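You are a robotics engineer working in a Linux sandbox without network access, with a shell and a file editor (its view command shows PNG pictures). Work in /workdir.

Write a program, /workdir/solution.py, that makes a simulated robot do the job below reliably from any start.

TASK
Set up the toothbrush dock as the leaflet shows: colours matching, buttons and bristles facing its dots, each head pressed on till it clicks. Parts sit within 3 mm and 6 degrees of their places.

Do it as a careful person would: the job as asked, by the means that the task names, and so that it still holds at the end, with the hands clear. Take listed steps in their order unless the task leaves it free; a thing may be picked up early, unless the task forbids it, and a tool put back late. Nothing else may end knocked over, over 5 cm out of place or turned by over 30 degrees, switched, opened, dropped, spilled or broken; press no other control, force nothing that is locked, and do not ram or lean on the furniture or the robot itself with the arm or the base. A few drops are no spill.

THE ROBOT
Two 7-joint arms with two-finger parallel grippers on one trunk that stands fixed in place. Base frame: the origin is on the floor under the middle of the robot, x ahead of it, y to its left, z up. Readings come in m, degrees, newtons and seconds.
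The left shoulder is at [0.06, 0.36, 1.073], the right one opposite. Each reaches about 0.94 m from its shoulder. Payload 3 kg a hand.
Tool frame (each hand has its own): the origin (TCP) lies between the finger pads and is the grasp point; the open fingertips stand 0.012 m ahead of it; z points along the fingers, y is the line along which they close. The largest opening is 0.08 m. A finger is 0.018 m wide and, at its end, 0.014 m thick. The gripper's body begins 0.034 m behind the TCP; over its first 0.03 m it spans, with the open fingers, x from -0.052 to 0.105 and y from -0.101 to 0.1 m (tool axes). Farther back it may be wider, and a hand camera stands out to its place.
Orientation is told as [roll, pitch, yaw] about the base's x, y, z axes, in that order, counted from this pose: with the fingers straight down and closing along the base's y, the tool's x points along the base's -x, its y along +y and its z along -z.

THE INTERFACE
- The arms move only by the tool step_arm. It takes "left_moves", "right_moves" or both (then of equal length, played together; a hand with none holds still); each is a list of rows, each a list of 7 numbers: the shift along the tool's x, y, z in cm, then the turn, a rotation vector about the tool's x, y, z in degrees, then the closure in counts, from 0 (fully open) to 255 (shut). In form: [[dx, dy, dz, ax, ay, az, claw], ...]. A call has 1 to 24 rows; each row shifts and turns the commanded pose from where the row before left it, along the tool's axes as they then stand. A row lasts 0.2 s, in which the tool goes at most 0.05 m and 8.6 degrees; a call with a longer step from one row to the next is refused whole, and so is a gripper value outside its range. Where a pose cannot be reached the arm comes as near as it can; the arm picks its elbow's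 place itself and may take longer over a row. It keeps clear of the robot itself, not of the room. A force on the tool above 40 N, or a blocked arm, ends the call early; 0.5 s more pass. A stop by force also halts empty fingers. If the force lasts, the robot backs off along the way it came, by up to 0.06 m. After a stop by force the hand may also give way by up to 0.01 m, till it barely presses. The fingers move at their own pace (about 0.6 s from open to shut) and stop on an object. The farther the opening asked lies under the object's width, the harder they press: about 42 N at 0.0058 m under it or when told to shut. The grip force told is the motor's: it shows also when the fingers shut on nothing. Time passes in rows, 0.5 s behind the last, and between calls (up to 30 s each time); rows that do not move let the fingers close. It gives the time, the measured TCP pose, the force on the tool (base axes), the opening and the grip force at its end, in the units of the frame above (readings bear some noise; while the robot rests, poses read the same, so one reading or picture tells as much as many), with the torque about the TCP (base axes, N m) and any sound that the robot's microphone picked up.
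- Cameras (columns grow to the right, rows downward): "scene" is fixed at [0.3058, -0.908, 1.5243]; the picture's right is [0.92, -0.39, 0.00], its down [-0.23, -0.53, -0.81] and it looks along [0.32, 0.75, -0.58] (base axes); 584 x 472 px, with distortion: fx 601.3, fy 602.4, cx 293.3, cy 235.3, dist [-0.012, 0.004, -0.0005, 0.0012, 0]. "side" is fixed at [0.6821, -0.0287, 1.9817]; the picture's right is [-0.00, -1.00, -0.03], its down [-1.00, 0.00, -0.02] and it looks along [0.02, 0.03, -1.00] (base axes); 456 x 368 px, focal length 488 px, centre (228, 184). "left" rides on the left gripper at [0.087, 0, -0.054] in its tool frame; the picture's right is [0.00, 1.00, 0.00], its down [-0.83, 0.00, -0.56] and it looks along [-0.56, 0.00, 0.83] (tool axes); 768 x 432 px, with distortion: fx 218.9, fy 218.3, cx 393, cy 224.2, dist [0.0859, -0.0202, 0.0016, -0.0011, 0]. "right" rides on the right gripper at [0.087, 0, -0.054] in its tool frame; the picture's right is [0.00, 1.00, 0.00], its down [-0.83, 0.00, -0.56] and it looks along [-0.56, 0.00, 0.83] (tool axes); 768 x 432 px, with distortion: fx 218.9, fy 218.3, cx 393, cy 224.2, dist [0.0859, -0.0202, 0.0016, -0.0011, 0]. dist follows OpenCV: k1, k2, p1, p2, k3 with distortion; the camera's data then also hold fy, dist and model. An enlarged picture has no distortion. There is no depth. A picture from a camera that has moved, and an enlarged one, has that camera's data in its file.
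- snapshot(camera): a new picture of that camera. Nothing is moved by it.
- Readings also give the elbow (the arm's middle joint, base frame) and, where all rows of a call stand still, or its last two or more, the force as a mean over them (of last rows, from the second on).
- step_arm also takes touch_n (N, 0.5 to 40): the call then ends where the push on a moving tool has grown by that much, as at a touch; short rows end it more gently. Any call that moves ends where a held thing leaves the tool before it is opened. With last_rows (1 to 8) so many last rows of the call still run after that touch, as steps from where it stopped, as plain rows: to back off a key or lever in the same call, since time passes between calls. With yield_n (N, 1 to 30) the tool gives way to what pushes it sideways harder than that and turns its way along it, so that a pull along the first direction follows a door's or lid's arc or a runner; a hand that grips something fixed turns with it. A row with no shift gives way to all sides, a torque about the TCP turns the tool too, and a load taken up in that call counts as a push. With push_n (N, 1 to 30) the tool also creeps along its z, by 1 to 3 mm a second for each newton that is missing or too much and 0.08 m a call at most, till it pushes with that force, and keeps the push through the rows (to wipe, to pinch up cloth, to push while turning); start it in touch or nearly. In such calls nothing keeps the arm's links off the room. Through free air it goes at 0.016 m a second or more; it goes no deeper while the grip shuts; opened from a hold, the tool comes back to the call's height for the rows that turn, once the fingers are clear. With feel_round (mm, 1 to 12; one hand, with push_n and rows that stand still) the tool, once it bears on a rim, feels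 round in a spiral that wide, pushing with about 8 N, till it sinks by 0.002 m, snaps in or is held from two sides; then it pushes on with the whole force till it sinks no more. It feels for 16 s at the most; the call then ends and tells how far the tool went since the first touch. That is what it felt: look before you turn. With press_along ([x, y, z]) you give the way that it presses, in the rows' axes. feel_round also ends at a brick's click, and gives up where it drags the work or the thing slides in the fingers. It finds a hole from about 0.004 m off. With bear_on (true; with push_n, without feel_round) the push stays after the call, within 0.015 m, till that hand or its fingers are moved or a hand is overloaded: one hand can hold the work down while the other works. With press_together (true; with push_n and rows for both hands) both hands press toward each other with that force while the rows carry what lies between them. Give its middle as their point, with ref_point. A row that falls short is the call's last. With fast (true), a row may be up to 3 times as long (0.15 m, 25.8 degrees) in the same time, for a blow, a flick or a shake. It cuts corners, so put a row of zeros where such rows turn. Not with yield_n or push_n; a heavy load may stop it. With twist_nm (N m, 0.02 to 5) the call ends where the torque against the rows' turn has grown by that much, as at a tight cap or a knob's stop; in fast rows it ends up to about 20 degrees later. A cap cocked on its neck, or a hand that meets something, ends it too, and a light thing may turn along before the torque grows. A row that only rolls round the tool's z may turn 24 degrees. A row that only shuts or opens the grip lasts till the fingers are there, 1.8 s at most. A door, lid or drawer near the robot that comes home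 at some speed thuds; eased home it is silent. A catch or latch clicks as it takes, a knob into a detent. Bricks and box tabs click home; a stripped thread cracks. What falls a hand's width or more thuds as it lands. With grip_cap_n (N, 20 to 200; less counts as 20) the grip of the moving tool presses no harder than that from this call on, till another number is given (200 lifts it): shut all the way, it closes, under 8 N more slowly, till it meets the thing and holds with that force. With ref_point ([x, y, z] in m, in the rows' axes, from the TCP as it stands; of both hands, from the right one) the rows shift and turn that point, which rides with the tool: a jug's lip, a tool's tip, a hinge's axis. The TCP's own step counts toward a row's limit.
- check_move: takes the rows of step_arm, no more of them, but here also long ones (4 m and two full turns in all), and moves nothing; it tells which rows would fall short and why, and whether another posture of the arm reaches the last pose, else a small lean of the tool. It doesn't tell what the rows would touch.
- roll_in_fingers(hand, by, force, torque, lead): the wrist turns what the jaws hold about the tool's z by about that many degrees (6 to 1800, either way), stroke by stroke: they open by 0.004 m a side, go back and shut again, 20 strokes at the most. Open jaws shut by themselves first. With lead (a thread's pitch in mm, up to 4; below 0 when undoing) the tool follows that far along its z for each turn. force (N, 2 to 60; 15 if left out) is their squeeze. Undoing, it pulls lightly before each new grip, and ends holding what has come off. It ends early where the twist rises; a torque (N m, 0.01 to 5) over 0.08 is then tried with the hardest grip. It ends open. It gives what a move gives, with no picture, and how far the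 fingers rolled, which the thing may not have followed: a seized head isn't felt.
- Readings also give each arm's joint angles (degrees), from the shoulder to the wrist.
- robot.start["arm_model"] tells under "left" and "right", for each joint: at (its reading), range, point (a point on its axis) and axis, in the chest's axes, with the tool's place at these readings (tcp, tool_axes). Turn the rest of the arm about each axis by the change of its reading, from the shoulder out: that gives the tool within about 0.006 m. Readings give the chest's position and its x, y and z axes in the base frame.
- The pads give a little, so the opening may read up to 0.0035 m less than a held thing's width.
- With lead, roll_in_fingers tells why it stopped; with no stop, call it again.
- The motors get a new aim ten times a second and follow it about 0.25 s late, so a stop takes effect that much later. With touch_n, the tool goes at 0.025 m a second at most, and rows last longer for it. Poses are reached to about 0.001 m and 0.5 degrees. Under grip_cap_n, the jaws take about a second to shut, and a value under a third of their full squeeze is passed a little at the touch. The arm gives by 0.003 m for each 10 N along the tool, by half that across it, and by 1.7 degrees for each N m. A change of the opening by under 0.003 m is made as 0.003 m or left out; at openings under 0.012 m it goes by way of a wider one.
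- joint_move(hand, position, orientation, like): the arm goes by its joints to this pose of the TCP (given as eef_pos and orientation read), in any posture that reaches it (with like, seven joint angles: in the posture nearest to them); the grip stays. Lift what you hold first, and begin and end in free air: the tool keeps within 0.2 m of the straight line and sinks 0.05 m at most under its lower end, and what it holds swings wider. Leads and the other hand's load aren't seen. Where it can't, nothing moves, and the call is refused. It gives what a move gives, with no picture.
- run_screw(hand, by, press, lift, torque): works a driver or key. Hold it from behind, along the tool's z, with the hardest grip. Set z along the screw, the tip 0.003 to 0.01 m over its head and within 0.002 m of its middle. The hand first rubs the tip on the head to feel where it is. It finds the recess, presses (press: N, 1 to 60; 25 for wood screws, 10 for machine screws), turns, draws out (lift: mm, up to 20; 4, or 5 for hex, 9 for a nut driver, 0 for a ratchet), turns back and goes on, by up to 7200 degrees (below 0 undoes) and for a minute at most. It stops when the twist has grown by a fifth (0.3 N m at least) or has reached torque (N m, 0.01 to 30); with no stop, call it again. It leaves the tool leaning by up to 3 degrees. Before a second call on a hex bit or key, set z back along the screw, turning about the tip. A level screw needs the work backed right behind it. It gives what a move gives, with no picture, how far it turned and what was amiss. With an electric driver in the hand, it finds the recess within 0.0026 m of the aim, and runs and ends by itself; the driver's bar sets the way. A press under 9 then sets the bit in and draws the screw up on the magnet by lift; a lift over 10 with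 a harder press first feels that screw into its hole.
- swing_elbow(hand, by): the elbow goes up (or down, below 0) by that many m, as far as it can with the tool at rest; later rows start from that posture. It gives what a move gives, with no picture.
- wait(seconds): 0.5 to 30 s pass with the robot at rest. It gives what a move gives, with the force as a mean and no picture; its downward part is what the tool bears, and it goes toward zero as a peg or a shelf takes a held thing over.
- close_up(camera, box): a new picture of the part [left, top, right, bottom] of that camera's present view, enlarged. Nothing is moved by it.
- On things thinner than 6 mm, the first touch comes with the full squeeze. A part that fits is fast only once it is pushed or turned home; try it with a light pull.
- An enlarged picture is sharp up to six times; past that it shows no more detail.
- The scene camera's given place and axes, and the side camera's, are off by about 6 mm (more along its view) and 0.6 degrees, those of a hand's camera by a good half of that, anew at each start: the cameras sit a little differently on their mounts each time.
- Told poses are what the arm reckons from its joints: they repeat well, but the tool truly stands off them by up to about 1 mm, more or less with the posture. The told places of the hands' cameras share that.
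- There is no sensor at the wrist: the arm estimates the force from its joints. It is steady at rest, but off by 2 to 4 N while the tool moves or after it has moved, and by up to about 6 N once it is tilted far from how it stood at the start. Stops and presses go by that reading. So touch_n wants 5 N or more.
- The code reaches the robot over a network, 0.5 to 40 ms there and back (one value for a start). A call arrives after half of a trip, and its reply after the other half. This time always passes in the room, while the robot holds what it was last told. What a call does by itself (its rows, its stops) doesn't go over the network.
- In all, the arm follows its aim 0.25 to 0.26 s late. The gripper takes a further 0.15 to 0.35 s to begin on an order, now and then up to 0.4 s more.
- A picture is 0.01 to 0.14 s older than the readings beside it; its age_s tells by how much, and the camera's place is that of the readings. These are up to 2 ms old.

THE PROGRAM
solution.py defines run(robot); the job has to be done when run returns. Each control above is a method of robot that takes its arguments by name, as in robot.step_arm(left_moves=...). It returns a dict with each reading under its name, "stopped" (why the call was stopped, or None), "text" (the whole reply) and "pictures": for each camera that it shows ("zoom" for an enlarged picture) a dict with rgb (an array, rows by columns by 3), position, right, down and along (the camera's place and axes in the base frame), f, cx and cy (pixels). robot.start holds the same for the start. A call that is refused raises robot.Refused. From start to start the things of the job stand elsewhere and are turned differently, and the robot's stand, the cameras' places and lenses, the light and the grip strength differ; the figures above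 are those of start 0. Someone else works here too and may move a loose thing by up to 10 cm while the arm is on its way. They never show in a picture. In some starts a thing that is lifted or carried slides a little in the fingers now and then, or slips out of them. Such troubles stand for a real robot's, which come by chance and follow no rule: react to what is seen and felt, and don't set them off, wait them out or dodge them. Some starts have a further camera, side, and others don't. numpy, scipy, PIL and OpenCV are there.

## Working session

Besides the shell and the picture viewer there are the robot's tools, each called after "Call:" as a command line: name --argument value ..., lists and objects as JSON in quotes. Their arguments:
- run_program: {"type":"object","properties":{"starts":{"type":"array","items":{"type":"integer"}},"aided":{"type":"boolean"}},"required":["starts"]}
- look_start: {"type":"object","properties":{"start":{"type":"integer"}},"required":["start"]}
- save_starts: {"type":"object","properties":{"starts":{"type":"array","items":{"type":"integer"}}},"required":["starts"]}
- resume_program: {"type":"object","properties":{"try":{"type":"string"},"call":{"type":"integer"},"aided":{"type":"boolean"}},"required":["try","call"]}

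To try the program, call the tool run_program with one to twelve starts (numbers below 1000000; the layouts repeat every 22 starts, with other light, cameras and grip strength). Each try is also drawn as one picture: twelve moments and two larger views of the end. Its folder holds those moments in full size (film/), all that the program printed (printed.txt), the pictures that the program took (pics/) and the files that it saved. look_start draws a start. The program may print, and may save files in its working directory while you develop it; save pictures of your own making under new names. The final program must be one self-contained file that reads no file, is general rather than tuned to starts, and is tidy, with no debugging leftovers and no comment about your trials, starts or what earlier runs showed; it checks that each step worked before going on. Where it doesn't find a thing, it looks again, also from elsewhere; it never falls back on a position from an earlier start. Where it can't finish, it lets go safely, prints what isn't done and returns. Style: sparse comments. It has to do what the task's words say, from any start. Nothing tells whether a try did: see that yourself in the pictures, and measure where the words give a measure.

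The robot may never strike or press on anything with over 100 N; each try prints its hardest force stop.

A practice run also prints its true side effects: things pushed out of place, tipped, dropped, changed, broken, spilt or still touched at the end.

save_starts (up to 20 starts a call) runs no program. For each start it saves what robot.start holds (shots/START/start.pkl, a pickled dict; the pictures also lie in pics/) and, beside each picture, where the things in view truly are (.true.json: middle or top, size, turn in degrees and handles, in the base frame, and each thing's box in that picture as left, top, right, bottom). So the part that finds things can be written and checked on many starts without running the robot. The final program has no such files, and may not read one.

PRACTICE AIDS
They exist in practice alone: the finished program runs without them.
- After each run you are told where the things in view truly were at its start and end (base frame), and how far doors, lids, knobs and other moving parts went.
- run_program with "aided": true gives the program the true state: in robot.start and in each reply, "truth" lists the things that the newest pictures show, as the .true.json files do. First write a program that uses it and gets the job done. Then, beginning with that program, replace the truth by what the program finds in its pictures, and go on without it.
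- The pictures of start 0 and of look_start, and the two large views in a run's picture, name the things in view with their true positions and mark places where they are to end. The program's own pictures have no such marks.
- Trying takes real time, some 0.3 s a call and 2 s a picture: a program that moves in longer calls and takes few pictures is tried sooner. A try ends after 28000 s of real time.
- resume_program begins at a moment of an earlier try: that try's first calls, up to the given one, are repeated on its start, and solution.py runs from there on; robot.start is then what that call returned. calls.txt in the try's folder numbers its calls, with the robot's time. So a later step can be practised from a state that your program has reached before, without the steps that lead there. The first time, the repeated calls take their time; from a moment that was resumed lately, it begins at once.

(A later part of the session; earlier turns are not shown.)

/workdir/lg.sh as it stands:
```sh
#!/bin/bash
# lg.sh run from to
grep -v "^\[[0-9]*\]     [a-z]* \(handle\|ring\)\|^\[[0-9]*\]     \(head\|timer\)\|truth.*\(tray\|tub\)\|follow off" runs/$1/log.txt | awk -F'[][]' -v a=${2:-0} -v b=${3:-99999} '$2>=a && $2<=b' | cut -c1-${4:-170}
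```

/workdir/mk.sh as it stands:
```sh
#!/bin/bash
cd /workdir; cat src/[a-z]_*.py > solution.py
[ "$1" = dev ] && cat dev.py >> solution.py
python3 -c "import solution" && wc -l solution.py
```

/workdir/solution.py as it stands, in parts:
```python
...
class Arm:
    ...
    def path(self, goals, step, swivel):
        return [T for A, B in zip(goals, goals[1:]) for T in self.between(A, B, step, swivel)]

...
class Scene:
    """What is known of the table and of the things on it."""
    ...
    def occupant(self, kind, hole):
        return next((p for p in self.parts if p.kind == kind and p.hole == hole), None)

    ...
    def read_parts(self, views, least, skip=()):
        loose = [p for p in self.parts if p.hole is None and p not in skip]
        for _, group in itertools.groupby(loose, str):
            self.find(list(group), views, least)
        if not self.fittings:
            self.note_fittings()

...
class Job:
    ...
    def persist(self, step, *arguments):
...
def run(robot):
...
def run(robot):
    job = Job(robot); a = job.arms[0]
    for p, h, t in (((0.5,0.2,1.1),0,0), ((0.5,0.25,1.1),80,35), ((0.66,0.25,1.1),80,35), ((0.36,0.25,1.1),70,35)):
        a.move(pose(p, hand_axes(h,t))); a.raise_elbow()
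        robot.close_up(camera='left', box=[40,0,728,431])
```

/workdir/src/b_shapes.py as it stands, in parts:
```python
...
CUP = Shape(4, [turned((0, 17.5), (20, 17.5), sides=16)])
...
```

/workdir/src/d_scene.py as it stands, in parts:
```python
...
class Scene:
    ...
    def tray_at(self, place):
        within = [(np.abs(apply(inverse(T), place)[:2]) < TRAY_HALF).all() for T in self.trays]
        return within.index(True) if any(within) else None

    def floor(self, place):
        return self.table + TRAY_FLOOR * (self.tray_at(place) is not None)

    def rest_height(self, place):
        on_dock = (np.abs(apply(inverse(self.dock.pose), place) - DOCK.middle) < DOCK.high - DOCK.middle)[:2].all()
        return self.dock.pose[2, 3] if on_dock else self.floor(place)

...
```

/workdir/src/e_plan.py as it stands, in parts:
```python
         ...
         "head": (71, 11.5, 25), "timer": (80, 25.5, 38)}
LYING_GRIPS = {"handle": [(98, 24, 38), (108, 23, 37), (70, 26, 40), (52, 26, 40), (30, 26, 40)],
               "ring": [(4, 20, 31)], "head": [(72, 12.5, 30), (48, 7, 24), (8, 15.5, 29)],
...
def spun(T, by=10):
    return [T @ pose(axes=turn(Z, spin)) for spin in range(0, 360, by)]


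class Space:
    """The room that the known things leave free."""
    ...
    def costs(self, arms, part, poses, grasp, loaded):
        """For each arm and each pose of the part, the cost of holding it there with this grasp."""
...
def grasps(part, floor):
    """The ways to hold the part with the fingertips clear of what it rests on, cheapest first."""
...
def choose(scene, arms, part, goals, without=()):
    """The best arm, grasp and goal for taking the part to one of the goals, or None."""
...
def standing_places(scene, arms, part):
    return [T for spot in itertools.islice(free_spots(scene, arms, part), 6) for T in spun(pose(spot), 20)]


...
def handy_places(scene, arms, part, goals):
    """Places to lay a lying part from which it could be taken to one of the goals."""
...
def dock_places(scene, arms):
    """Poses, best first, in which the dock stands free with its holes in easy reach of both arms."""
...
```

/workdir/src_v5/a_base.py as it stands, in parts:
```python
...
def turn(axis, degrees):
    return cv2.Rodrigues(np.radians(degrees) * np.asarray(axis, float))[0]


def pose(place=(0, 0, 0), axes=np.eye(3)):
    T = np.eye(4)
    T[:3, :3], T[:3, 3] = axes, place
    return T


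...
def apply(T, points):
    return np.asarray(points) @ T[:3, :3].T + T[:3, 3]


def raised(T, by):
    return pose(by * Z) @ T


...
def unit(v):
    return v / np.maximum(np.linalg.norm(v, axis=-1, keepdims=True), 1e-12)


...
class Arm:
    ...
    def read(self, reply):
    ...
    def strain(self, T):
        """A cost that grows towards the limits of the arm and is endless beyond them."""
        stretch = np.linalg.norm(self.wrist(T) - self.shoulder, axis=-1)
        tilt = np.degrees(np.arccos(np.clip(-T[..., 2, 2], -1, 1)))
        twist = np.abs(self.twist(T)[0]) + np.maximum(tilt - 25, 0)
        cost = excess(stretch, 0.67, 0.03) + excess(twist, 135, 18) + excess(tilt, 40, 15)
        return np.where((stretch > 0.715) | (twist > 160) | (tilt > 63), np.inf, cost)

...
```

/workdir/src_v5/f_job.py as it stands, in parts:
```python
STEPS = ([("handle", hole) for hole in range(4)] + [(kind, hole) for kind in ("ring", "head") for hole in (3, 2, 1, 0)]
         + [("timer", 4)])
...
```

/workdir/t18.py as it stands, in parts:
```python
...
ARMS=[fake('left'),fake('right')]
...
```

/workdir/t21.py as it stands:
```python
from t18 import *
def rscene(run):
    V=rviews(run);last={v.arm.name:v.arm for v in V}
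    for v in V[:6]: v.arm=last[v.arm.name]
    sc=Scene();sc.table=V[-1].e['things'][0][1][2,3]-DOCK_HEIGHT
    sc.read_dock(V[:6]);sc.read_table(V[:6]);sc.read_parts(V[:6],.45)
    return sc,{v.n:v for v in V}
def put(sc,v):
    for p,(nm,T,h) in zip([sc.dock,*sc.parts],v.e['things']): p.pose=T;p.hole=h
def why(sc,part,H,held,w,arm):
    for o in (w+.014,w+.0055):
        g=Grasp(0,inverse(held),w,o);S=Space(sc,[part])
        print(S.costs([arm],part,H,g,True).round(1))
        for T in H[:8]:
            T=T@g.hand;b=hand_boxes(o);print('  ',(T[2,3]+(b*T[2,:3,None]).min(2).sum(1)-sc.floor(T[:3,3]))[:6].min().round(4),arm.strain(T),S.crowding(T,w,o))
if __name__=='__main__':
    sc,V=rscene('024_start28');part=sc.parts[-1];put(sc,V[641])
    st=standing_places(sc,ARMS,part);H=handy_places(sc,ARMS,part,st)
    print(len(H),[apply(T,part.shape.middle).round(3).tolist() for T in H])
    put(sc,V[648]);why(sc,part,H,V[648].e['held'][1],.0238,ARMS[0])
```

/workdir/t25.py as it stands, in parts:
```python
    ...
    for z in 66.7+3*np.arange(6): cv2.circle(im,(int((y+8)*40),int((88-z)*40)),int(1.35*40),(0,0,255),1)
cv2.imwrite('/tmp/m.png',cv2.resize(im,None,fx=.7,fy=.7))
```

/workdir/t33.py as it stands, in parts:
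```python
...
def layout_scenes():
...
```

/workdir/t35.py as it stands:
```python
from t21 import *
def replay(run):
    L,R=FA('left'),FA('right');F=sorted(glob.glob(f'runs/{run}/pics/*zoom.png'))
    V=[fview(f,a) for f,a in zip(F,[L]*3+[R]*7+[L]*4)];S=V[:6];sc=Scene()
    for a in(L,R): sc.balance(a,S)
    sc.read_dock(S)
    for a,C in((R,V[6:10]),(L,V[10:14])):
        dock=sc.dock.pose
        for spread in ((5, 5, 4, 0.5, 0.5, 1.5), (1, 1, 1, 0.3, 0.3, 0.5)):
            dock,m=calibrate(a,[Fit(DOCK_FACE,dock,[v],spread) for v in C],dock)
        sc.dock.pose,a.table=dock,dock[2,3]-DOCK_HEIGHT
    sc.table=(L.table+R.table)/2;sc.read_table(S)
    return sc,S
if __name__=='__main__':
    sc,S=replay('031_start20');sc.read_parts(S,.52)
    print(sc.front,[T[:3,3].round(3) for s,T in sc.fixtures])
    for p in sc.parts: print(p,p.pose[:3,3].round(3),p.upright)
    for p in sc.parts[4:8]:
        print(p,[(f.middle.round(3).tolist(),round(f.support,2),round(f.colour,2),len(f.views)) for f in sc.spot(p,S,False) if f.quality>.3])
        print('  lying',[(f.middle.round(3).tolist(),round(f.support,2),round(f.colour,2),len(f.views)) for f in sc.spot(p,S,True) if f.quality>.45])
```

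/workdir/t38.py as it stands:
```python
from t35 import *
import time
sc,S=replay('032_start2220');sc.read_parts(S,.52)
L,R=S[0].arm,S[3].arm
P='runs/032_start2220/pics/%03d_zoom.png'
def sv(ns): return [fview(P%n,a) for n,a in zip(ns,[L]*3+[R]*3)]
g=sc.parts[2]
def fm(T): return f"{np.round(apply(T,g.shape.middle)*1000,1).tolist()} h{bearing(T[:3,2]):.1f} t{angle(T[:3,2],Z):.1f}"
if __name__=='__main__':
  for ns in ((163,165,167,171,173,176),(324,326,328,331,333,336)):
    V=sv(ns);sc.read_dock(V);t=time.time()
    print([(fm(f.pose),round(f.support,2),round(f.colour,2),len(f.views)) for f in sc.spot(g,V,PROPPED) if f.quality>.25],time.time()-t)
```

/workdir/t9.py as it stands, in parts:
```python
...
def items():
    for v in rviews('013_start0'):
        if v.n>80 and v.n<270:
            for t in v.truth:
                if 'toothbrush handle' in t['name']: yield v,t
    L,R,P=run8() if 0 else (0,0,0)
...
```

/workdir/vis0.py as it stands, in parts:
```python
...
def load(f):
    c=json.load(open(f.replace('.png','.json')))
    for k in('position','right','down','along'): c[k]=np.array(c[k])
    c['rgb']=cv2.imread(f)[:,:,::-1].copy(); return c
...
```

```bash
cd /workdir && cat > t40.py <<'E'
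from t33 import *
rng=np.random.default_rng(int(sys.argv[1]));tot=collections.defaultdict(list)
def scatter(sc,p,seat):
    space=Space(sc,[p]);tree=cKDTree(space.points);src=p.pose[:2,3];kind=p.kind
    while True:
        R=turn(Z,rng.uniform(0,360))
        if kind!='ring': R=R@turn(Y,90)@turn(Z,rng.choice([90,180,270]) if kind=='head' else rng.uniform(0,360))
        xy=src+(seat[:2,3]-src)*rng.uniform()**2+rng.normal(size=2)*.05
        T=pose((*xy,0),R);pts=apply(T,p.shape.cloud);T=raised(T,sc.floor(pts.mean(0))-pts[:,2].min())
        def ok(T):
            pts=apply(T,p.shape.cloud);return pts[:,0].min()>sc.front and pts[:,0].max()<sc.fixtures[0][1][0,3] and tree.query(pts)[0].min()>.0025 and len({sc.tray_at(q) for q in pts[::20]})==1 and sc.rest_height(pts.mean(0))<.76
        if not ok(T): continue
        if kind!='head':
            d=pose(.001*unit(np.cross(Z,T[:3,0 if kind=='ring' else 2])))
            for i in range(40):
                if not ok(d@T): break
                T=d@T
        yield T
def way(sc,p,seat):
    G=spun(seat);st=standing_places(sc,ARMS,p);loose=[q for q in sc.parts if q.hole is None]
    if p.kind in('timer','ring') and choose(sc,ARMS,p,G): return 'seat'
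    if choose(sc,ARMS,p,st): return 'stand'
    H=st if p.kind=='ring' else handy_places(sc,ARMS,p,st)
    if choose(sc,ARMS,p,H): return 'lay'
    if choose(sc,ARMS,p,H,loose): return 'alone'
    reach=any(np.isfinite(a.strain(T@g.hand)) for g in grasps(p,sc.floor(p.middle)) for a in ARMS for T in (spun(p.pose,30) if p.upright else [p.pose]))
    return '-none' if not H else '-tight' if reach else '-far'
if __name__=='__main__':
  for n,sc in layout_scenes():
    if n%4!=int(sys.argv[1]): continue
    sc.dock.pose=dock_places(sc,ARMS)[0]
    for kind,hole in STEPS:
        p=[p for p in sc.parts if p.kind==kind and p.hole is None and p.colour in (None,sc.colours[min(hole,3)])][0]
        if (kind,hole) in (('handle',2),('ring',2),('head',1),('timer',4)):
            seat=sc.seat(kind,hole);res=[];t=time.time()
            for T in itertools.islice(scatter(sc,p,seat),6):
                p.pose=T;res.append(way(sc,p,seat))
            tot[kind]+=res
        p.pose=sc.seat(kind,hole);p.hole=hole
  for k,v in tot.items(): print(k,dict(collections.Counter(v)))
E
export OMP_NUM_THREADS=1 OPENBLAS_NUM_THREADS=1; (timeout 570 python3 t40.py 0 > /tmp/a.txt 2>&1 &  timeout 570 python3 t40.py 1 > /tmp/b.txt 2>&1; wait); cat /tmp/a.txt /tmp/b.txt
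```

```text
(no output)
```

```bash
cd /workdir && sed -i 's/            tot\[kind\]+=res/            tot[kind]+=res;print(n,kind,*res,round(time.time()-t),flush=True)/' t40.py && export OMP_NUM_THREADS=1 OPENBLAS_NUM_THREADS=1; (timeout 400 python3 t40.py 0 > /tmp/a.txt 2>&1 &  timeout 400 python3 t40.py 1 > /tmp/b.txt 2>&1; wait); cat /tmp/a.txt /tmp/b.txt
```

```text
0 handle lay lay lay -tight alone lay 68
0 ring alone seat seat seat seat seat 12
0 head -tight -tight stand lay stand lay 48
0 timer seat seat -tight -tight -tight lay 48
4 handle lay -tight -tight -far lay -tight 87
4 ring seat seat -tight seat alone seat 24
1 handle -tight stand lay -none -none -tight 49
1 ring seat seat seat seat seat seat 10
1 head lay lay lay -tight lay lay 109
1 timer stand -tight -tight lay -tight lay 62
5 handle lay lay lay lay -far lay 60
5 ring seat seat seat seat seat seat 13
```

```bash
cd /workdir && for r in 021_start34 026_start27 027_start40 028_start110 028_start119 028_start114; do echo == $r; grep -B6 "slipped out" runs/$r/log.txt | grep -v "truth\|follow" | cut -c1-210; n=$(grep "slipped out" runs/$r/log.txt | head -1 | sed 's/.*the \(.*\) slipped.*/\1/'); grep -A60 "slipped out" runs/$r/log.txt | grep "  $n None" | head -4;  grep -B14 "slipped out" runs/$r/log.txt | grep locate | tail -1; done
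```

```text
== 021_start34
[361]     head None [820.9, -218.6, 749.1] h169.5 t0.9 True
[361]     head None [822.6, -314.6, 750.1] h-143.2 t0.4 True
[361]     timer None [842.2, 348.2, 746.2] h180.0 t0.1 True
[362]   grip 0 -> 7.6
[363]   in hand head 0.63/0.64 0.88/0.60 w 7.6 change [-2.3  0.1 -0.3] [ 0.1  5.4 -0.2]
[365]    REPLY step_arm {} stopped in row 8 (right hand): the held thing left the tool | 
[365] TROUBLE the head slipped out
[386]     head None [740.3, -271.1, 758.6] h-142.7 t90.9 True
[386]     head None [831.7, -284.5, 748.2] h-119.5 t0.2 True
[386]     head None [827.9, -188.8, 748.7] h178.4 t0.5 True
[386]     head None [830.1, -236.5, 748.3] h-168.7 t0.1 True
== 026_start27
[628]   locate timer 0.77/0.97 [706.8, 463.2, 753.4] h-55.8 t90.1 moved [-0.9  0.9  2.1] 0.5 True
[628]   choose timer left cost 1.2 open 38 tilt 45 in-part 0 take h82 put h-110  0.5s
[630]   lower [0.  0.  0.3] 0.2 F [0.1 2.5 1.2]
[631]   lower [ 0.5 -0.5 -0.6] 0.5 F [-0.2  2.2  2.4]
[632]   grip 0 -> 24.6
[633]    REPLY step_arm {} stopped in row 5 (left hand): the held thing left the tool | 
[633] TROUBLE the timer slipped out
[655]     timer None [709.4, 461.6, 752.1] h85.9 t89.7 True
[628]   locate timer 0.77/0.97 [706.8, 463.2, 753.4] h-55.8 t90.1 moved [-0.9  0.9  2.1] 0.5 True
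== 027_start40
[322]   locate head 0.85/0.79 0.78/0.98 [781.8, -367.9, 749.1] h-145.8 t0.1 moved [ 0.6 -0.5 -0.1] 7.4 True
[322]   choose head right cost 0.4 open 25 tilt 0 in-part 180 take h34 put h-180  0.0s
[324]   lower [0.4 0.3 0.3] 0.3 F [ 1.  -1.  -0.6]
[325]   lower [-0.1  0.1 -0.2] 0.3 F [ 0.5 -0.8 -0.3]
[326]   grip 0 -> 11.7
[328]    REPLY step_arm {} stopped in row 4 (right hand): the held thing left the tool | 
[328] TROUBLE the head slipped out
[347]     head None [780.4, -415.4, 749.1] h173.9 t0.2 True
[347]     head None [781.6, -367.3, 748.7] h-136.0 t0.2 True
[322]   locate head 0.85/0.79 0.78/0.98 [781.8, -367.9, 749.1] h-145.8 t0.1 moved [ 0.6 -0.5 -0.1] 7.4 True
== 028_start110
[67]   choose blue handle left cost 1.9 open 34 tilt 0 in-part 180 take h13 put h180  0.2s
[69]   lower [-0.1 -0.9 -0.6] 0.1 F [-0.5 -2.2  1.9]
[70]   lower [-0.4  0.5  0.3] 0.4 F [ 1.1 -1.7  1.2]
[71]   grip 0 -> 22.3
[72]    REPLY step_arm {} stopped in row 5 (left hand): the held thing left the tool | 
[73]    REPLY step_arm {} stopped in row 7 (left hand): the held thing left the tool | 
[73] TROUBLE the blue handle slipped out
[88]     blue handle None [783.4, 346.3, 745.7] h179.2 t0.1 True
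[67]   locate blue handle 0.79/0.88 0.91/0.00 [792.5, 382.5, 745.7] h-167.2 t0.2 moved [ 1.3 -0.4  0. ] 1.7 True
== 028_start119
[65]   locate blue handle 0.94/0.89 0.67/0.00 [749.4, 213.8, 745.9] h-176.5 t0.1 moved [0.5 0.2 0.1] 0.6 True
[65]   choose blue handle left cost 2.2 open 34 tilt 12 in-part 170 take h-7 put h170  0.2s
[67]   lower [-1.4  0.4 -1. ] 0.2 F [-0.3 -0.8  0.2]
[68]   lower [ 0.7 -0.6  0.5] 0.2 F [-1.1 -0.6  0. ]
[69]   grip 0 -> 22.2
[71]    REPLY step_arm {} stopped in row 4 (left hand): the held thing left the tool | 
[71] TROUBLE the blue handle slipped out
[90]     blue handle None [748.6, 214.0, 745.8] h-175.4 t0.1 True
[65]   locate blue handle 0.94/0.89 0.67/0.00 [749.4, 213.8, 745.9] h-176.5 t0.1 moved [0.5 0.2 0.1] 0.6 True
== 028_start114
[50]   locate dock 0.98/0.00 [740.2, -37.8, 769.8] h159.1 t0.0 moved [0.2 0.1 0. ] 0.2 True
[50]   choose dock right cost 0.4 open 34 tilt 0 in-part -180 take h-21 put h-180  0.1s
[52]   lower [-0.7  0.1  0. ] 0.2 F [-0.6 -0.9 -1.8]
[53]   lower [0.1 0.2 0.1] 0.5 F [-0.5 -1.1 -1.6]
[54]   grip 0 -> 26.5
[55]    REPLY step_arm {} stopped in row 5 (right hand): the held thing left the tool | 
[55] TROUBLE the dock slipped out
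[50]   locate dock 0.98/0.00 [740.2, -37.8, 769.8] h159.1 t0.0 moved [0.2 0.1 0. ] 0.2 True
```

```bash
cd /workdir && cat > t41.py <<'E'
import sys;sys.argv=['',0]
from t40 import *
def takeable(sc,p):
    S=Space(sc,[q for q in sc.parts if q.hole is None])
    return any(np.isfinite(S.costs(ARMS,p,spun(p.pose) if p.upright else [p.pose],g,False)).any() for g in grasps(p,sc.floor(p.middle)))
def plot(sc,p,tag):
    im=np.full((300,300,3),255,np.uint8);c=p.middle
    for pts,col in ((Space(sc,[p]).points,None),(p.points,(0,0,255))):
        for q in pts[np.argsort(pts[:,2])]:
            h=int(np.clip(200-(q[2]-.74)*2000,0,200));cv2.circle(im,(int(150-(q[1]-c[1])*1e3),int(150-(q[0]-c[0])*1e3)),1,col or (h,h,h),-1)
    cv2.putText(im,tag+f' {c[0]:.2f},{c[1]:.2f}',(2,12),0,.45,(255,0,0));im[0]=im[:,0]=0;return im
if __name__=='__main__':
  ims=[]
  for n,sc in layout_scenes():
    sc.dock.pose=dock_places(sc,ARMS)[0]
    for kind,hole in STEPS:
        p=[p for p in sc.parts if p.kind==kind and p.hole is None and p.colour in (None,sc.colours[min(hole,3)])][0]
        if (kind,hole) in (('handle',2),('ring',2),('head',1),('timer',4)):
            for T in itertools.islice(scatter(sc,p,p.pose),5):
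                p.pose=T;ok=takeable(sc,p);tot[kind].append(ok)
                if not ok: ims.append(plot(sc,p,f'{n} {kind}'))
        p.pose=sc.seat(kind,hole);p.hole=hole
  for k,v in tot.items(): print(k,np.mean(v))
  ims=ims[:25];ims+=[ims[0]*0]*(-len(ims)%5);cv2.imwrite('/tmp/m.png',np.vstack([np.hstack(ims[i:i+5]) for i in range(0,len(ims),5)]))
E
time python3 t41.py
```

```text
handle 0.91
ring 0.97
head 0.87
timer 0.87
real	1m35.742s
user	1m19.482s
sys	0m0.358s
```

View /tmp/m.png

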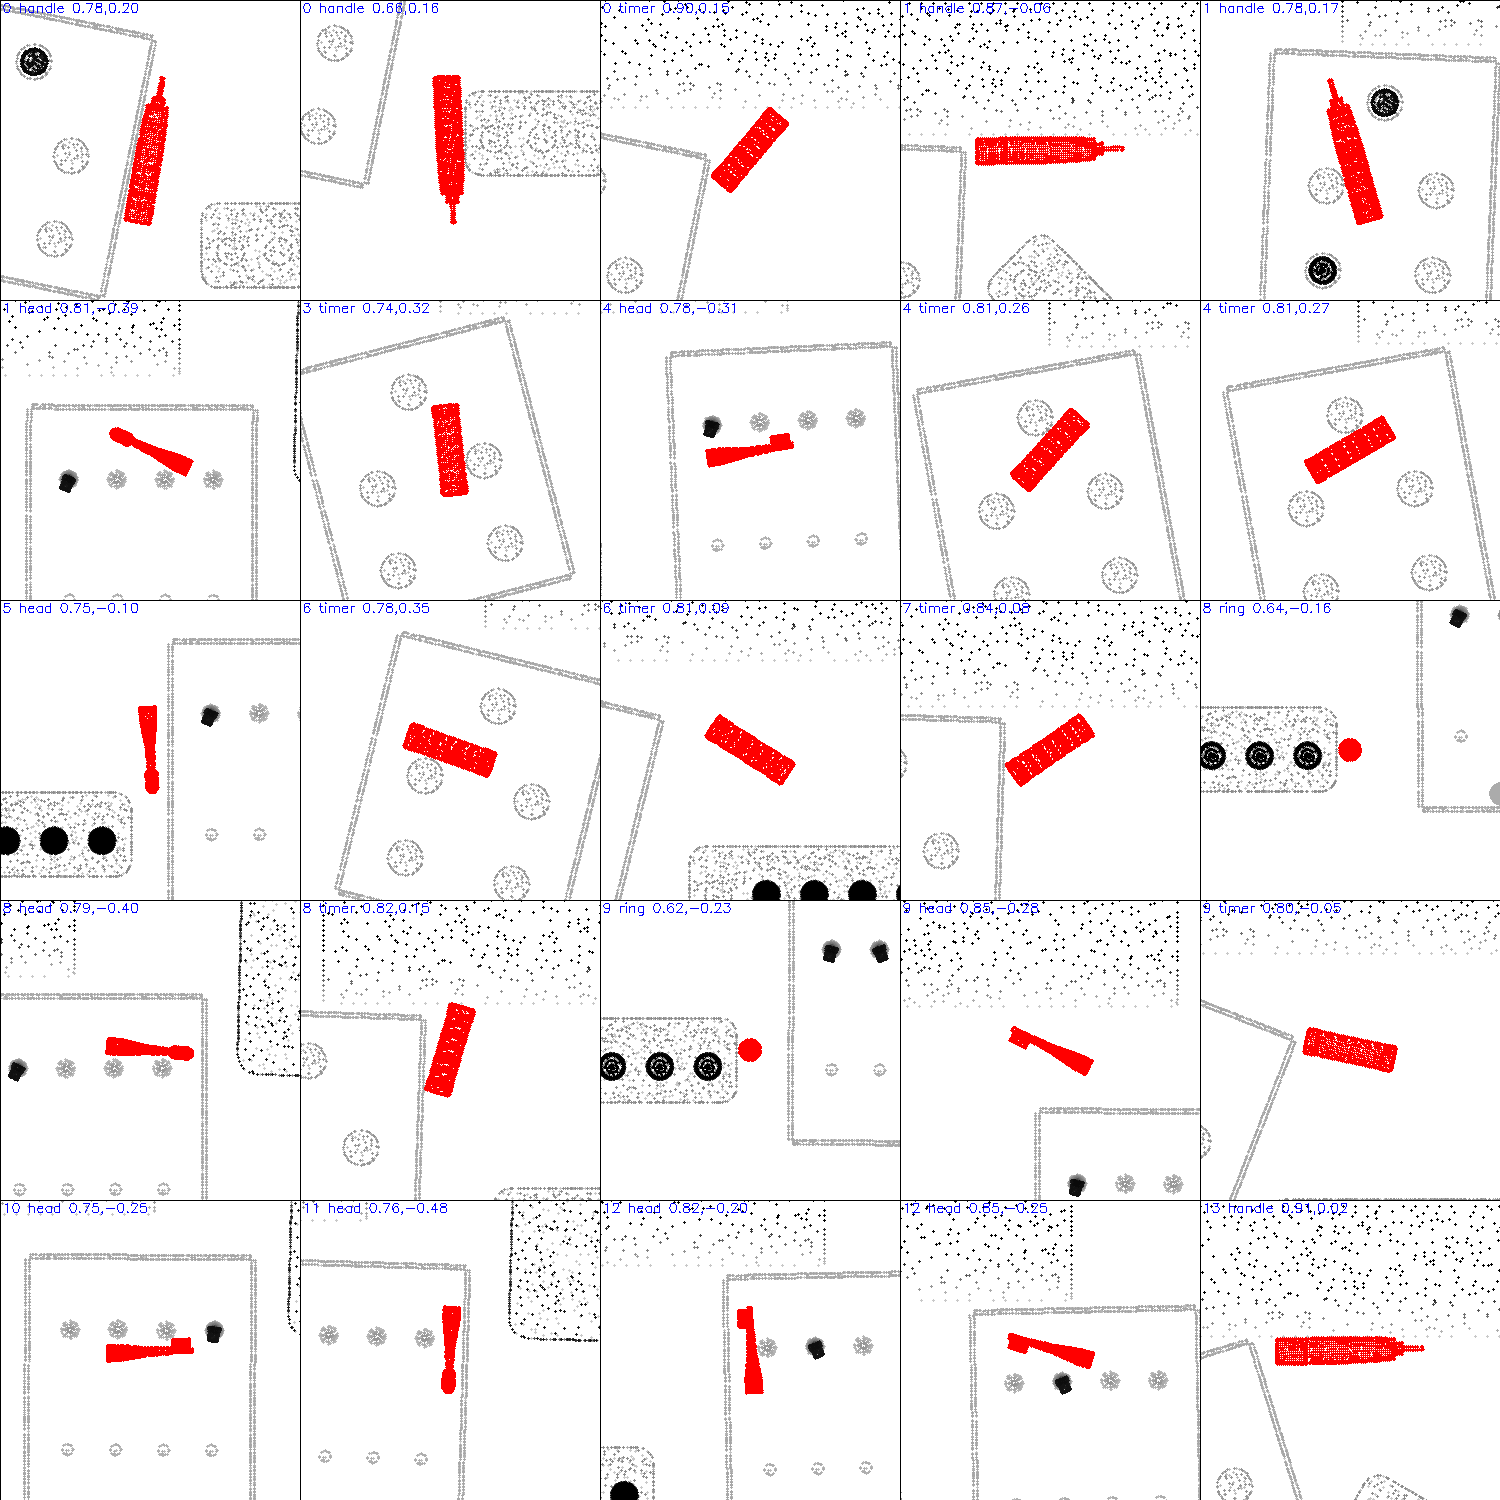

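```bash
cd /workdir && python3 - <<'E'
import re
s=open('src/e_plan.py').read()
a=s.index('LYING_GRIPS = ');b=s.index('TILTS = ')
s=s[:a]+'''LYING_GRIPS = {"handle": [(98, 24, 38), (108, 23, 37)] + [(height, 26, 40) for height in (70, 52, 32, 12)],
               "head": [(72, 12.5, 30), (48, 7, 24), (8, 15.5, 29), (58, 6.5, 24), (28, 12, 26)],
               "timer": [(height, 25.5, 38) for height in (60, 83, 35, 7, 21)], "ring": [(4, 20, 31)]}
'''+s[b:]
open('src/e_plan.py','w').write(s)
E
python3 t41.py; python3 - <<'E'
import sys;sys.argv=['']
from t38 import *
print([np.round(a.mount*[1e3,1e3,1e3,1,1,1],2).tolist() for a in (L,R)],L.table,R.table,sc.colours,sc.front)
print([(i,T[:3,3].round(4).tolist()) for s,i,T in sc.fittings if s is CUP])
E
```

```text
handle 0.93
ring 0.97
head 0.9
timer 0.94
[[-0.86, 1.3, -1.01, -0.38, 0.22, -0.06], [1.37, 2.59, 1.81, -0.41, -0.07, 0.15]] 0.7400981153005782 0.7402906073720571 ['blue', 'pink', 'green', 'orange'] 0.514
[(1, [0.0002, 0.0541, 0.006]), (1, [-0.0849, -0.0555, 0.006]), (1, [0.0004, -0.0557, 0.006]), (1, [-0.0847, 0.054, 0.006]), (1, [0.0857, 0.0, 0.006])]
```

```bash
cd /workdir && cat > mkresume.py <<'E'
# mkresume.py RUN seated upto : dev build + hook that restores calibration and fittings
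import sys,subprocess;A=sys.argv[1:];sys.argv=['']
from t35 import *
f=f'/tmp/res_{A[0]}.txt'
if not os.path.exists(f):
    sc,S=replay(A[0]);sc.read_parts(S,.52);names={id(v):k for k,v in globals().items() if isinstance(v,Shape)}
    open(f,'w').write(repr(dict(mounts=[S[0].arm.mount.tolist(),S[3].arm.mount.tolist()],table=float(sc.table),colours=sc.colours,front=float(sc.front),fit=[(names[id(s)],i,T.tolist()) for s,i,T in sc.fittings],fix=[(names[id(s)],T.tolist()) for s,T in sc.fixtures])))
subprocess.run(['./mk.sh','dev'])
open('solution.py','a').write(f'''
E = {open(f).read()}
_rd = Scene.read_dock
def read_dock(self, views):
    _rd(self, views)
    if not self.occupant('handle', 0):
        for kind, hole in STEPS[:{A[1]}]:
            p = [p for p in self.parts if p.kind == kind and p.hole is None and p.colour in (None, self.colours[hole])][0]
            p.pose, p.hole, p.front_known = self.seat(kind, hole), hole, True
Scene.read_dock = read_dock
def work(self):
    sc = self.scene; sc.colours, sc.table, sc.front = E['colours'], E['table'], E['front']
    sc.fittings = [(globals()[k], i, np.array(T)) for k, i, T in E['fit']]; sc.fixtures = [(globals()[k], np.array(T)) for k, T in E['fix']]
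    for a, m in zip(self.arms, E['mounts']): a.mount, a.table = np.array(m), sc.table
    self.persist(self.survey)
    if not {A[1]}: self.persist(self.place_dock)
    for kind, hole in STEPS[{A[1]}:{A[2]}]: self.persist(self.install, kind, hole)
_work = work
''')
E
python3 mkresume.py 032_start2220 2 3
```

```text
1722 solution.py
```

Call:
resume_program --try "032_start2220" --call 148

```text
start 2220: the program crashed; ended at 317 s after 2 calls; force stops 0; side effects: none; picture: runs/037_start2220/film.png
truly, at the start (base frame, m): toothbrush dock middle [0.682, 0.064, 0.755], turned -137.0 degrees; blue toothbrush handle middle [0.727, 0.423, 0.82], turned -70.0 degrees; blue marker ring middle [0.654, -0.239, 0.75], turned 57.0 degrees; pink toothbrush handle middle [0.633, 0.32, 0.82], turned -135.0 degrees; pink marker ring middle [0.691, -0.285, 0.75], turned 0.0 degrees; green toothbrush handle middle [0.718, 0.314, 0.82], turned -85.0 degrees; green marker ring middle [0.646, -0.169, 0.75], turned -94.0 degrees; orange toothbrush handle middle [0.642, 0.43, 0.82], turned -45.0 degrees; orange marker ring middle [0.594, -0.251, 0.75], turned 3.0 degrees; sand timer middle [0.807, 0.362, 0.791], turned -95.0 degrees; brush head middle [0.765, -0.176, 0.792], turned -114.0 degrees; brush head middle [0.761, -0.225, 0.792], turned -79.0 degrees; brush head middle [0.758, -0.273, 0.792], turned -59.0 degrees; brush head middle [0.755, -0.32, 0.792], turned -104.0 degrees; brush head tray middle [0.702, -0.245, 0.753], turned -94.0 degrees; handle tray middle [0.723, 0.368, 0.753], turned -95.0 degrees
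truly, at the end (base frame, m): toothbrush dock middle [0.65, 0.06, 0.755], turned 90.0 degrees; blue toothbrush handle middle [0.643, -0.037, 0.822], turned 90.0 degrees; blue marker ring middle [0.654, -0.239, 0.75], turned 57.0 degrees; pink toothbrush handle middle [0.644, 0.011, 0.822], turned 89.0 degrees; pink marker ring middle [0.691, -0.285, 0.75], turned 0.0 degrees; green toothbrush handle middle [0.646, 0.317, 0.779], turned -93.0 degrees; green marker ring middle [0.646, -0.169, 0.75], turned -94.0 degrees; orange toothbrush handle middle [0.642, 0.43, 0.82], turned -45.0 degrees; orange marker ring middle [0.594, -0.251, 0.75], turned 3.0 degrees; sand timer middle [0.807, 0.362, 0.791], turned -95.0 degrees; brush head middle [0.765, -0.176, 0.792], turned -114.0 degrees; brush head middle [0.761, -0.225, 0.792], turned -79.0 degrees; brush head middle [0.758, -0.273, 0.792], turned -59.0 degrees; brush head middle [0.755, -0.32, 0.792], turned -104.0 degrees; small yellow t-shirt middle [0.926, -0.488, 0.776], its own corners (two of the hem, then the upper outer ends) [[0.901, -0.536, 0.745], [0.909, -0.468, 0.745], [0.894, -0.404, 0.745], [0.967, -0.533, 0.745]], the middle of its top edge [0.944, -0.428, 0.78], 19% lying open; small washing tub middle [0.915, -0.48, 0.785], turned -90.0 degrees
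Stopped: list index out of range.
                                                                                 ~~~~~~~~~~~~^^^^^^^^^
  File "solution.py", line 742, in things
    found += [(shape, self.trays[i] @ local) for shape, i, local in self.fittings]
                      ~~~~~~~~~~^^^
IndexError: list index out of range

Traceback (most recent call last):
  File "solution.py", line 1722, in run
    print('calls', STATE['calls'], 'pics', STATE['pics'], 'real', round(time.time() - t), 'cpu', round(time.process_time()), 'elbows', STATE['el'], STATE['er'])
                                                                                                                                       ~~~~~^^^^^^
KeyError: 'el'
```

Call:
resume_program --try "032_start2220" --call 294

```text
start 2220: the program crashed; ended at 892 s after 2 calls; force stops 0; side effects: none; picture: runs/038_start2220/film.png
truly, at the start (base frame, m): toothbrush dock middle [0.682, 0.064, 0.755], turned -137.0 degrees; blue toothbrush handle middle [0.727, 0.423, 0.82], turned -70.0 degrees; blue marker ring middle [0.654, -0.239, 0.75], turned 57.0 degrees; pink toothbrush handle middle [0.633, 0.32, 0.82], turned -135.0 degrees; pink marker ring middle [0.691, -0.285, 0.75], turned 0.0 degrees; green toothbrush handle middle [0.718, 0.314, 0.82], turned -85.0 degrees; green marker ring middle [0.646, -0.169, 0.75], turned -94.0 degrees; orange toothbrush handle middle [0.642, 0.43, 0.82], turned -45.0 degrees; orange marker ring middle [0.594, -0.251, 0.75], turned 3.0 degrees; sand timer middle [0.807, 0.362, 0.791], turned -95.0 degrees; brush head middle [0.765, -0.176, 0.792], turned -114.0 degrees; brush head middle [0.761, -0.225, 0.792], turned -79.0 degrees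; brush head middle [0.758, -0.273, 0.792], turned -59.0 degrees; brush head middle [0.755, -0.32, 0.792], turned -104.0 degrees; brush head tray middle [0.702, -0.245, 0.753], turned -94.0 degrees; handle tray middle [0.723, 0.368, 0.753], turned -95.0 degrees
truly, at the end (base frame, m): toothbrush dock middle [0.65, 0.06, 0.755], turned 90.0 degrees; blue toothbrush handle middle [0.643, -0.037, 0.822], turned 90.0 degrees; blue marker ring middle [0.654, -0.239, 0.75], turned 57.0 degrees; pink toothbrush handle middle [0.644, 0.011, 0.822], turned 89.0 degrees; pink marker ring middle [0.691, -0.285, 0.75], turned 0.0 degrees; green toothbrush handle middle [0.637, 0.28, 0.76], turned 90.0 degrees; green marker ring middle [0.646, -0.169, 0.75], turned -94.0 degrees; orange toothbrush handle middle [0.642, 0.43, 0.82], turned -45.0 degrees; orange marker ring middle [0.594, -0.251, 0.75], turned 3.0 degrees; sand timer middle [0.807, 0.362, 0.791], turned -95.0 degrees; brush head middle [0.765, -0.176, 0.792], turned -114.0 degrees; brush head middle [0.761, -0.225, 0.792], turned -79.0 degrees; brush head middle [0.758, -0.273, 0.792], turned -59.0 degrees; brush head middle [0.755, -0.32, 0.792], turned -104.0 degrees; small yellow t-shirt middle [0.926, -0.488, 0.776], its own corners (two of the hem, then the upper outer ends) [[0.901, -0.536, 0.745], [0.909, -0.468, 0.745], [0.894, -0.404, 0.745], [0.967, -0.533, 0.745]], the middle of its top edge [0.944, -0.428, 0.78], 19% lying open; small washing tub middle [0.915, -0.48, 0.785], turned -90.0 degrees
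Stopped: list index out of range.
                                                                                 ~~~~~~~~~~~~^^^^^^^^^
  File "solution.py", line 742, in things
    found += [(shape, self.trays[i] @ local) for shape, i, local in self.fittings]
                      ~~~~~~~~~~^^^
IndexError: list index out of range

Traceback (most recent call last):
  File "solution.py", line 1722, in run
    print('calls', STATE['calls'], 'pics', STATE['pics'], 'real', round(time.time() - t), 'cpu', round(time.process_time()), 'elbows', STATE['el'], STATE['er'])
                                                                                                                                       ~~~~~^^^^^^
KeyError: 'el'
```

```bash
cd /workdir && sed -i "s/dict(mounts=/dict(trays=[T.tolist() for T in sc.trays],mounts=/; s/^    sc.fittings = \[/    sc.trays = list(np.array(E['trays'])); sc.fittings = [/" mkresume.py && rm /tmp/res_* && sed -i "s/STATE\['el'\], STATE\['er'\])$/STATE.get('el'), STATE.get('er'))/" dev.py && python3 mkresume.py 032_start2220 2 3
```

```text
1722 solution.py
```

Call:
resume_program --try "032_start2220" --call 294

```text
start 2220: the program ran to its end; ended at 1073 s after 87 calls; force stops 0; side effects: none; picture: runs/039_start2220/film.png
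truly, at the start (base frame, m): toothbrush dock middle [0.682, 0.064, 0.755], turned -137.0 degrees; blue toothbrush handle middle [0.727, 0.423, 0.82], turned -70.0 degrees; blue marker ring middle [0.654, -0.239, 0.75], turned 57.0 degrees; pink toothbrush handle middle [0.633, 0.32, 0.82], turned -135.0 degrees; pink marker ring middle [0.691, -0.285, 0.75], turned 0.0 degrees; green toothbrush handle middle [0.718, 0.314, 0.82], turned -85.0 degrees; green marker ring middle [0.646, -0.169, 0.75], turned -94.0 degrees; orange toothbrush handle middle [0.642, 0.43, 0.82], turned -45.0 degrees; orange marker ring middle [0.594, -0.251, 0.75], turned 3.0 degrees; sand timer middle [0.807, 0.362, 0.791], turned -95.0 degrees; brush head middle [0.765, -0.176, 0.792], turned -114.0 degrees; brush head middle [0.761, -0.225, 0.792], turned -79.0 degrees; brush head middle [0.758, -0.273, 0.792], turned -59.0 degrees; brush head middle [0.755, -0.32, 0.792], turned -104.0 degrees; brush head tray middle [0.702, -0.245, 0.753], turned -94.0 degrees; handle tray middle [0.723, 0.368, 0.753], turned -95.0 degrees
truly, at the end (base frame, m): toothbrush dock middle [0.65, 0.06, 0.755], turned 90.0 degrees; blue toothbrush handle middle [0.643, -0.037, 0.822], turned 90.0 degrees; blue marker ring middle [0.654, -0.239, 0.75], turned 57.0 degrees; pink toothbrush handle middle [0.644, 0.011, 0.822], turned 89.0 degrees; pink marker ring middle [0.691, -0.285, 0.75], turned 0.0 degrees; green toothbrush handle middle [0.643, 0.059, 0.822], turned 90.0 degrees; green marker ring middle [0.646, -0.169, 0.75], turned -94.0 degrees; orange toothbrush handle middle [0.642, 0.43, 0.82], turned -45.0 degrees; orange marker ring middle [0.594, -0.251, 0.75], turned 3.0 degrees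; sand timer middle [0.807, 0.362, 0.791], turned -95.0 degrees; brush head middle [0.765, -0.176, 0.792], turned -114.0 degrees; brush head middle [0.761, -0.225, 0.792], turned -79.0 degrees; brush head middle [0.758, -0.273, 0.792], turned -59.0 degrees; brush head middle [0.755, -0.32, 0.792], turned -104.0 degrees; handle tray middle [0.723, 0.368, 0.753], turned -95.0 degrees; brush head tray middle [0.702, -0.245, 0.753], turned -94.0 degrees
Not done: handle at hole 4, ring at hole 4, ring at hole 3, ring at hole 2, ring at hole 1, head at hole 4, head at hole 3, head at hole 2, head at hole 1, timer at hole 5.
calls 87 pics 19 real 235 cpu 40 elbows (0.385, 68) (-0.384, 4)
```

Call:
resume_program --try "032_start2220" --call 148

```text
start 2220: the program ran to its end; ended at 593 s after 139 calls; force stops 0; side effects: none; picture: runs/040_start2220/film.png
truly, at the start (base frame, m): toothbrush dock middle [0.682, 0.064, 0.755], turned -137.0 degrees; blue toothbrush handle middle [0.727, 0.423, 0.82], turned -70.0 degrees; blue marker ring middle [0.654, -0.239, 0.75], turned 57.0 degrees; pink toothbrush handle middle [0.633, 0.32, 0.82], turned -135.0 degrees; pink marker ring middle [0.691, -0.285, 0.75], turned 0.0 degrees; green toothbrush handle middle [0.718, 0.314, 0.82], turned -85.0 degrees; green marker ring middle [0.646, -0.169, 0.75], turned -94.0 degrees; orange toothbrush handle middle [0.642, 0.43, 0.82], turned -45.0 degrees; orange marker ring middle [0.594, -0.251, 0.75], turned 3.0 degrees; sand timer middle [0.807, 0.362, 0.791], turned -95.0 degrees; brush head middle [0.765, -0.176, 0.792], turned -114.0 degrees; brush head middle [0.761, -0.225, 0.792], turned -79.0 degrees; brush head middle [0.758, -0.273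, 0.792], turned -59.0 degrees; brush head middle [0.755, -0.32, 0.792], turned -104.0 degrees; brush head tray middle [0.702, -0.245, 0.753], turned -94.0 degrees; handle tray middle [0.723, 0.368, 0.753], turned -95.0 degrees
truly, at the end (base frame, m): toothbrush dock middle [0.65, 0.06, 0.755], turned 90.0 degrees; blue toothbrush handle middle [0.643, -0.037, 0.822], turned 90.0 degrees; blue marker ring middle [0.654, -0.239, 0.75], turned 57.0 degrees; pink toothbrush handle middle [0.644, 0.011, 0.822], turned 89.0 degrees; pink marker ring middle [0.691, -0.285, 0.75], turned 0.0 degrees; green toothbrush handle middle [0.644, 0.06, 0.822], turned 88.0 degrees; green marker ring middle [0.646, -0.169, 0.75], turned -94.0 degrees; orange toothbrush handle middle [0.642, 0.43, 0.82], turned -45.0 degrees; orange marker ring middle [0.594, -0.251, 0.75], turned 3.0 degrees; sand timer middle [0.807, 0.362, 0.791], turned -95.0 degrees; brush head middle [0.765, -0.176, 0.792], turned -114.0 degrees; brush head middle [0.761, -0.225, 0.792], turned -79.0 degrees; brush head middle [0.758, -0.273, 0.792], turned -59.0 degrees; brush head middle [0.755, -0.32, 0.792], turned -104.0 degrees; handle tray middle [0.723, 0.368, 0.753], turned -95.0 degrees; brush head tray middle [0.702, -0.245, 0.753], turned -94.0 degrees
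Trouble: the green handle was not gripped.
Not done: handle at hole 4, ring at hole 4, ring at hole 3, ring at hole 2, ring at hole 1, head at hole 4, head at hole 3, head at hole 2, head at hole 1, timer at hole 5.
calls 139 pics 24 real 334 cpu 57 elbows (0.377, 25) (-0.35, 4)
```

```bash
cd /workdir && ./lg.sh 040_start2220 0 85 190 | grep -v "choose.*None\|elbow" | uniq | head -60; echo; ./lg.sh 039_start2220 0 50 190 | grep -v "choose.*None\|elbow" | tail -22
```

```text
[17] SURVEY table 0.7402 front 0.514 dock [643.7, 59.4, 770.2] h-0.1 t0.0 fixtures 2 [[-0.86, 1.3, -1.01, -0.38, 0.22, -0.06], [1.37, 2.59, 1.81, -0.41, -0.07, 0.15]]
[17] INSTALL handle 2 clock None
[17]   choose green handle left cost 5.1 open 37 tilt 52 in-part 180 take h177 put h-80  1.0s
[31]   grip 37 -> 36.7
[32]   locate green handle 0.91/0.99 [719.1, 313.8, 779.3] h176.6 t91.2 moved [-0.8  0.6  1. ] 1.7 False
[32]   choose green handle left cost 4.6 open 37 tilt 52 in-part 180 take h177 put h-80  1.3s
[34]    REPLY step_arm {'touch_n': 7}  | left hand out of reach, approached as far as the arm can: row 2 (row 2: joint 6 at its end (1 is at the shoulder); short by 0.003 m and 0.0 degrees)
[34]   lower [ 0.3  0.3 31.5] 0.3 F [-2.7 -1.1  1.3]
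[35]    REPLY step_arm {'touch_n': 7}  | left hand out of reach, approached as far as the arm can: row 2 (row 2: joint 6 at its end (1 is at the shoulder); short by 0.007 m and 0.0 degrees)
[35]   lower [ 1.3  0.3 40.9] 0.3 F [-2.3 -1.7  0.8]
[35] TROUBLE the green handle was not gripped
[42]   grip 80 -> 80.1
[75] SURVEY table 0.7402 front 0.514 dock [643.6, 59.3, 770.2] h-0.1 t0.0 fixtures 2 [[-0.86, 1.3, -1.01, -0.38, 0.22, -0.06], [1.37, 2.59, 1.81, -0.41, -0.07, 0.15]]
[75] INSTALL handle 2 clock None
[75]   choose green handle left cost 5.8 open 37 tilt 60 in-part -0 take h-3 put h-60  1.6s
[78]   grip 37 -> 36.7
[79]   locate green handle 0.89/0.93 [719.1, 313.1, 779.7] h4.0 t89.9 moved [-0.7 -0.4  1.5] 0.2 False
[79]   choose green handle left cost 5.0 open 37 tilt 60 in-part -0 take h-3 put h-60  1.5s
[81]   lower [-0.3 -1.2  0.2] 0.3 F [-1.7 -1.1  2.1]
[82]   lower [0.1 0.3 0.5] 0.3 F [-2.6 -2.2  1.6]
[83]   grip 0 -> 23.5

[16]   choose green handle left cost 6.3 open 38 tilt 60 in-part 104 take h-92 put h-76 ['green handle'] 0.8s
[16]   choose green handle left cost 6.6 open 38 tilt 60 in-part 104 take h88 put h44 ['green handle'] 1.3s
[16]   choose green handle left cost 3.1 open 37 tilt 45 in-part 104 take h88 put h64 ['green handle'] 1.1s
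[16]   choose green handle left cost 6.4 open 40 tilt 90 in-part -77 take h-2 put h-92  0.5s
[19]   grip 40 -> 40.0
[20]   locate green handle 0.82/0.94 [710.8, 276.6, 759.2] h87.2 t88.7 moved [-0.3  0.  -0.8] 1.2 True
[20]   choose green handle left cost 6.2 open 40 tilt 90 in-part -65 take h-3 put h-92  0.3s
[22]   lower [ 0.  -0.8 -0.8] 0.2 F [1.5 0.2 0.5]
[23]   lower [-0.2  0.6  0.3] 0.2 F [0.7 0.  0.6]
[24]   grip 0 -> 25.2
[27]   in hand green handle 0.77/0.92 0.87/0.93 w 25.2 change [-0.5 -0.3  2.2] [ 0.1 -1.2 -0.1]
[29]   lower [-0.4 -0.6 -0.1] 0.4 F [2.7 2.1 0.2]
[30]   grip 39 -> 39.2
[32]   locate green handle 0.81/0.99 [742.0, 86.3, 753.1] h-2.6 t89.2 moved [ 1.2 -0.3 -1.7] 0.8 True
[32]   choose green handle left cost 6.1 open 38 tilt 60 in-part 104 take h88 put h44  0.8s
[35]   grip 38 -> 39.2
[36]   locate green handle 0.87/0.99 [743.3, 87.2, 755.6] h-1.4 t91.9 moved [1.3 1.  2.5] 2.7 True
[36]   choose green handle left cost 6.7 open 37 tilt 60 in-part 104 take h88 put h44  0.7s
[37]   grip 37 -> 36.1
[39]   lower [-0.4 -0.4 -0.1] 0.2 F [ 1.8  2.2 -2.4]
[40]   lower [-0.5 -0.  -0.5] 0.2 F [ 3.5  2.  -2.8]
[41]   grip 0 -> 23.5
```

```bash
cd /workdir && python3 - <<'E'
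import pickle
s=pickle.load(open('shots/0/start.pkl','rb'))
for k,v in s['arm_model']['left'].items(): print(k,v)
E
grep -h "out of reach" runs/0{2[4-9],3*,4*}/log.txt 2>/dev/null | grep -o "joint [0-9] at its end\|too far[a-z ]*\|the robot itself" | sort | uniq -c; grep -c "out of reach" runs/0{26,27,28,29,30}*/log.txt | grep -v ":0"
```

```text
at [13.57, -8.97, 5.01, 128.32, 0.91, 60.65, 18.07]
range [[-164.0, 164.0], [-99.0, 99.0], [-164.0, 164.0], [6.0, 174.0], [-164.0, 164.0], [-33.0, 179.0], [-209.0, 119.0]]
point [[0.06, 0.36, 0.0], [0.06, 0.36, 0.0], [0.0121, 0.3716, 0.3121], [0.0893, 0.3455, 0.325], [0.4455, 0.2279, 0.2085], [0.4455, 0.2279, 0.2085], [0.5291, 0.2006, 0.1014]]
axis [[0.0, 0.0, -1.0], [0.2346, 0.9721, 0.0], [0.1516, -0.0366, -0.9878], [0.3176, 0.9481, 0.0136], [-0.8284, 0.2704, 0.4906], [0.3102, 0.9507, -0.0002], [0.0006, 0.0001, 1.0]]
slides [False, False, False, False, False, False, False]
tcp [0.529, 0.2006, 0.0014]
tool_axes [[-1.0, 0.0, 0.0006], [0.0, 1.0, -0.0001], [-0.0006, -0.0001, -1.0]]
      2 joint 6 at its end
runs/026_start26/log.txt:3
runs/026_start94/log.txt:2
```

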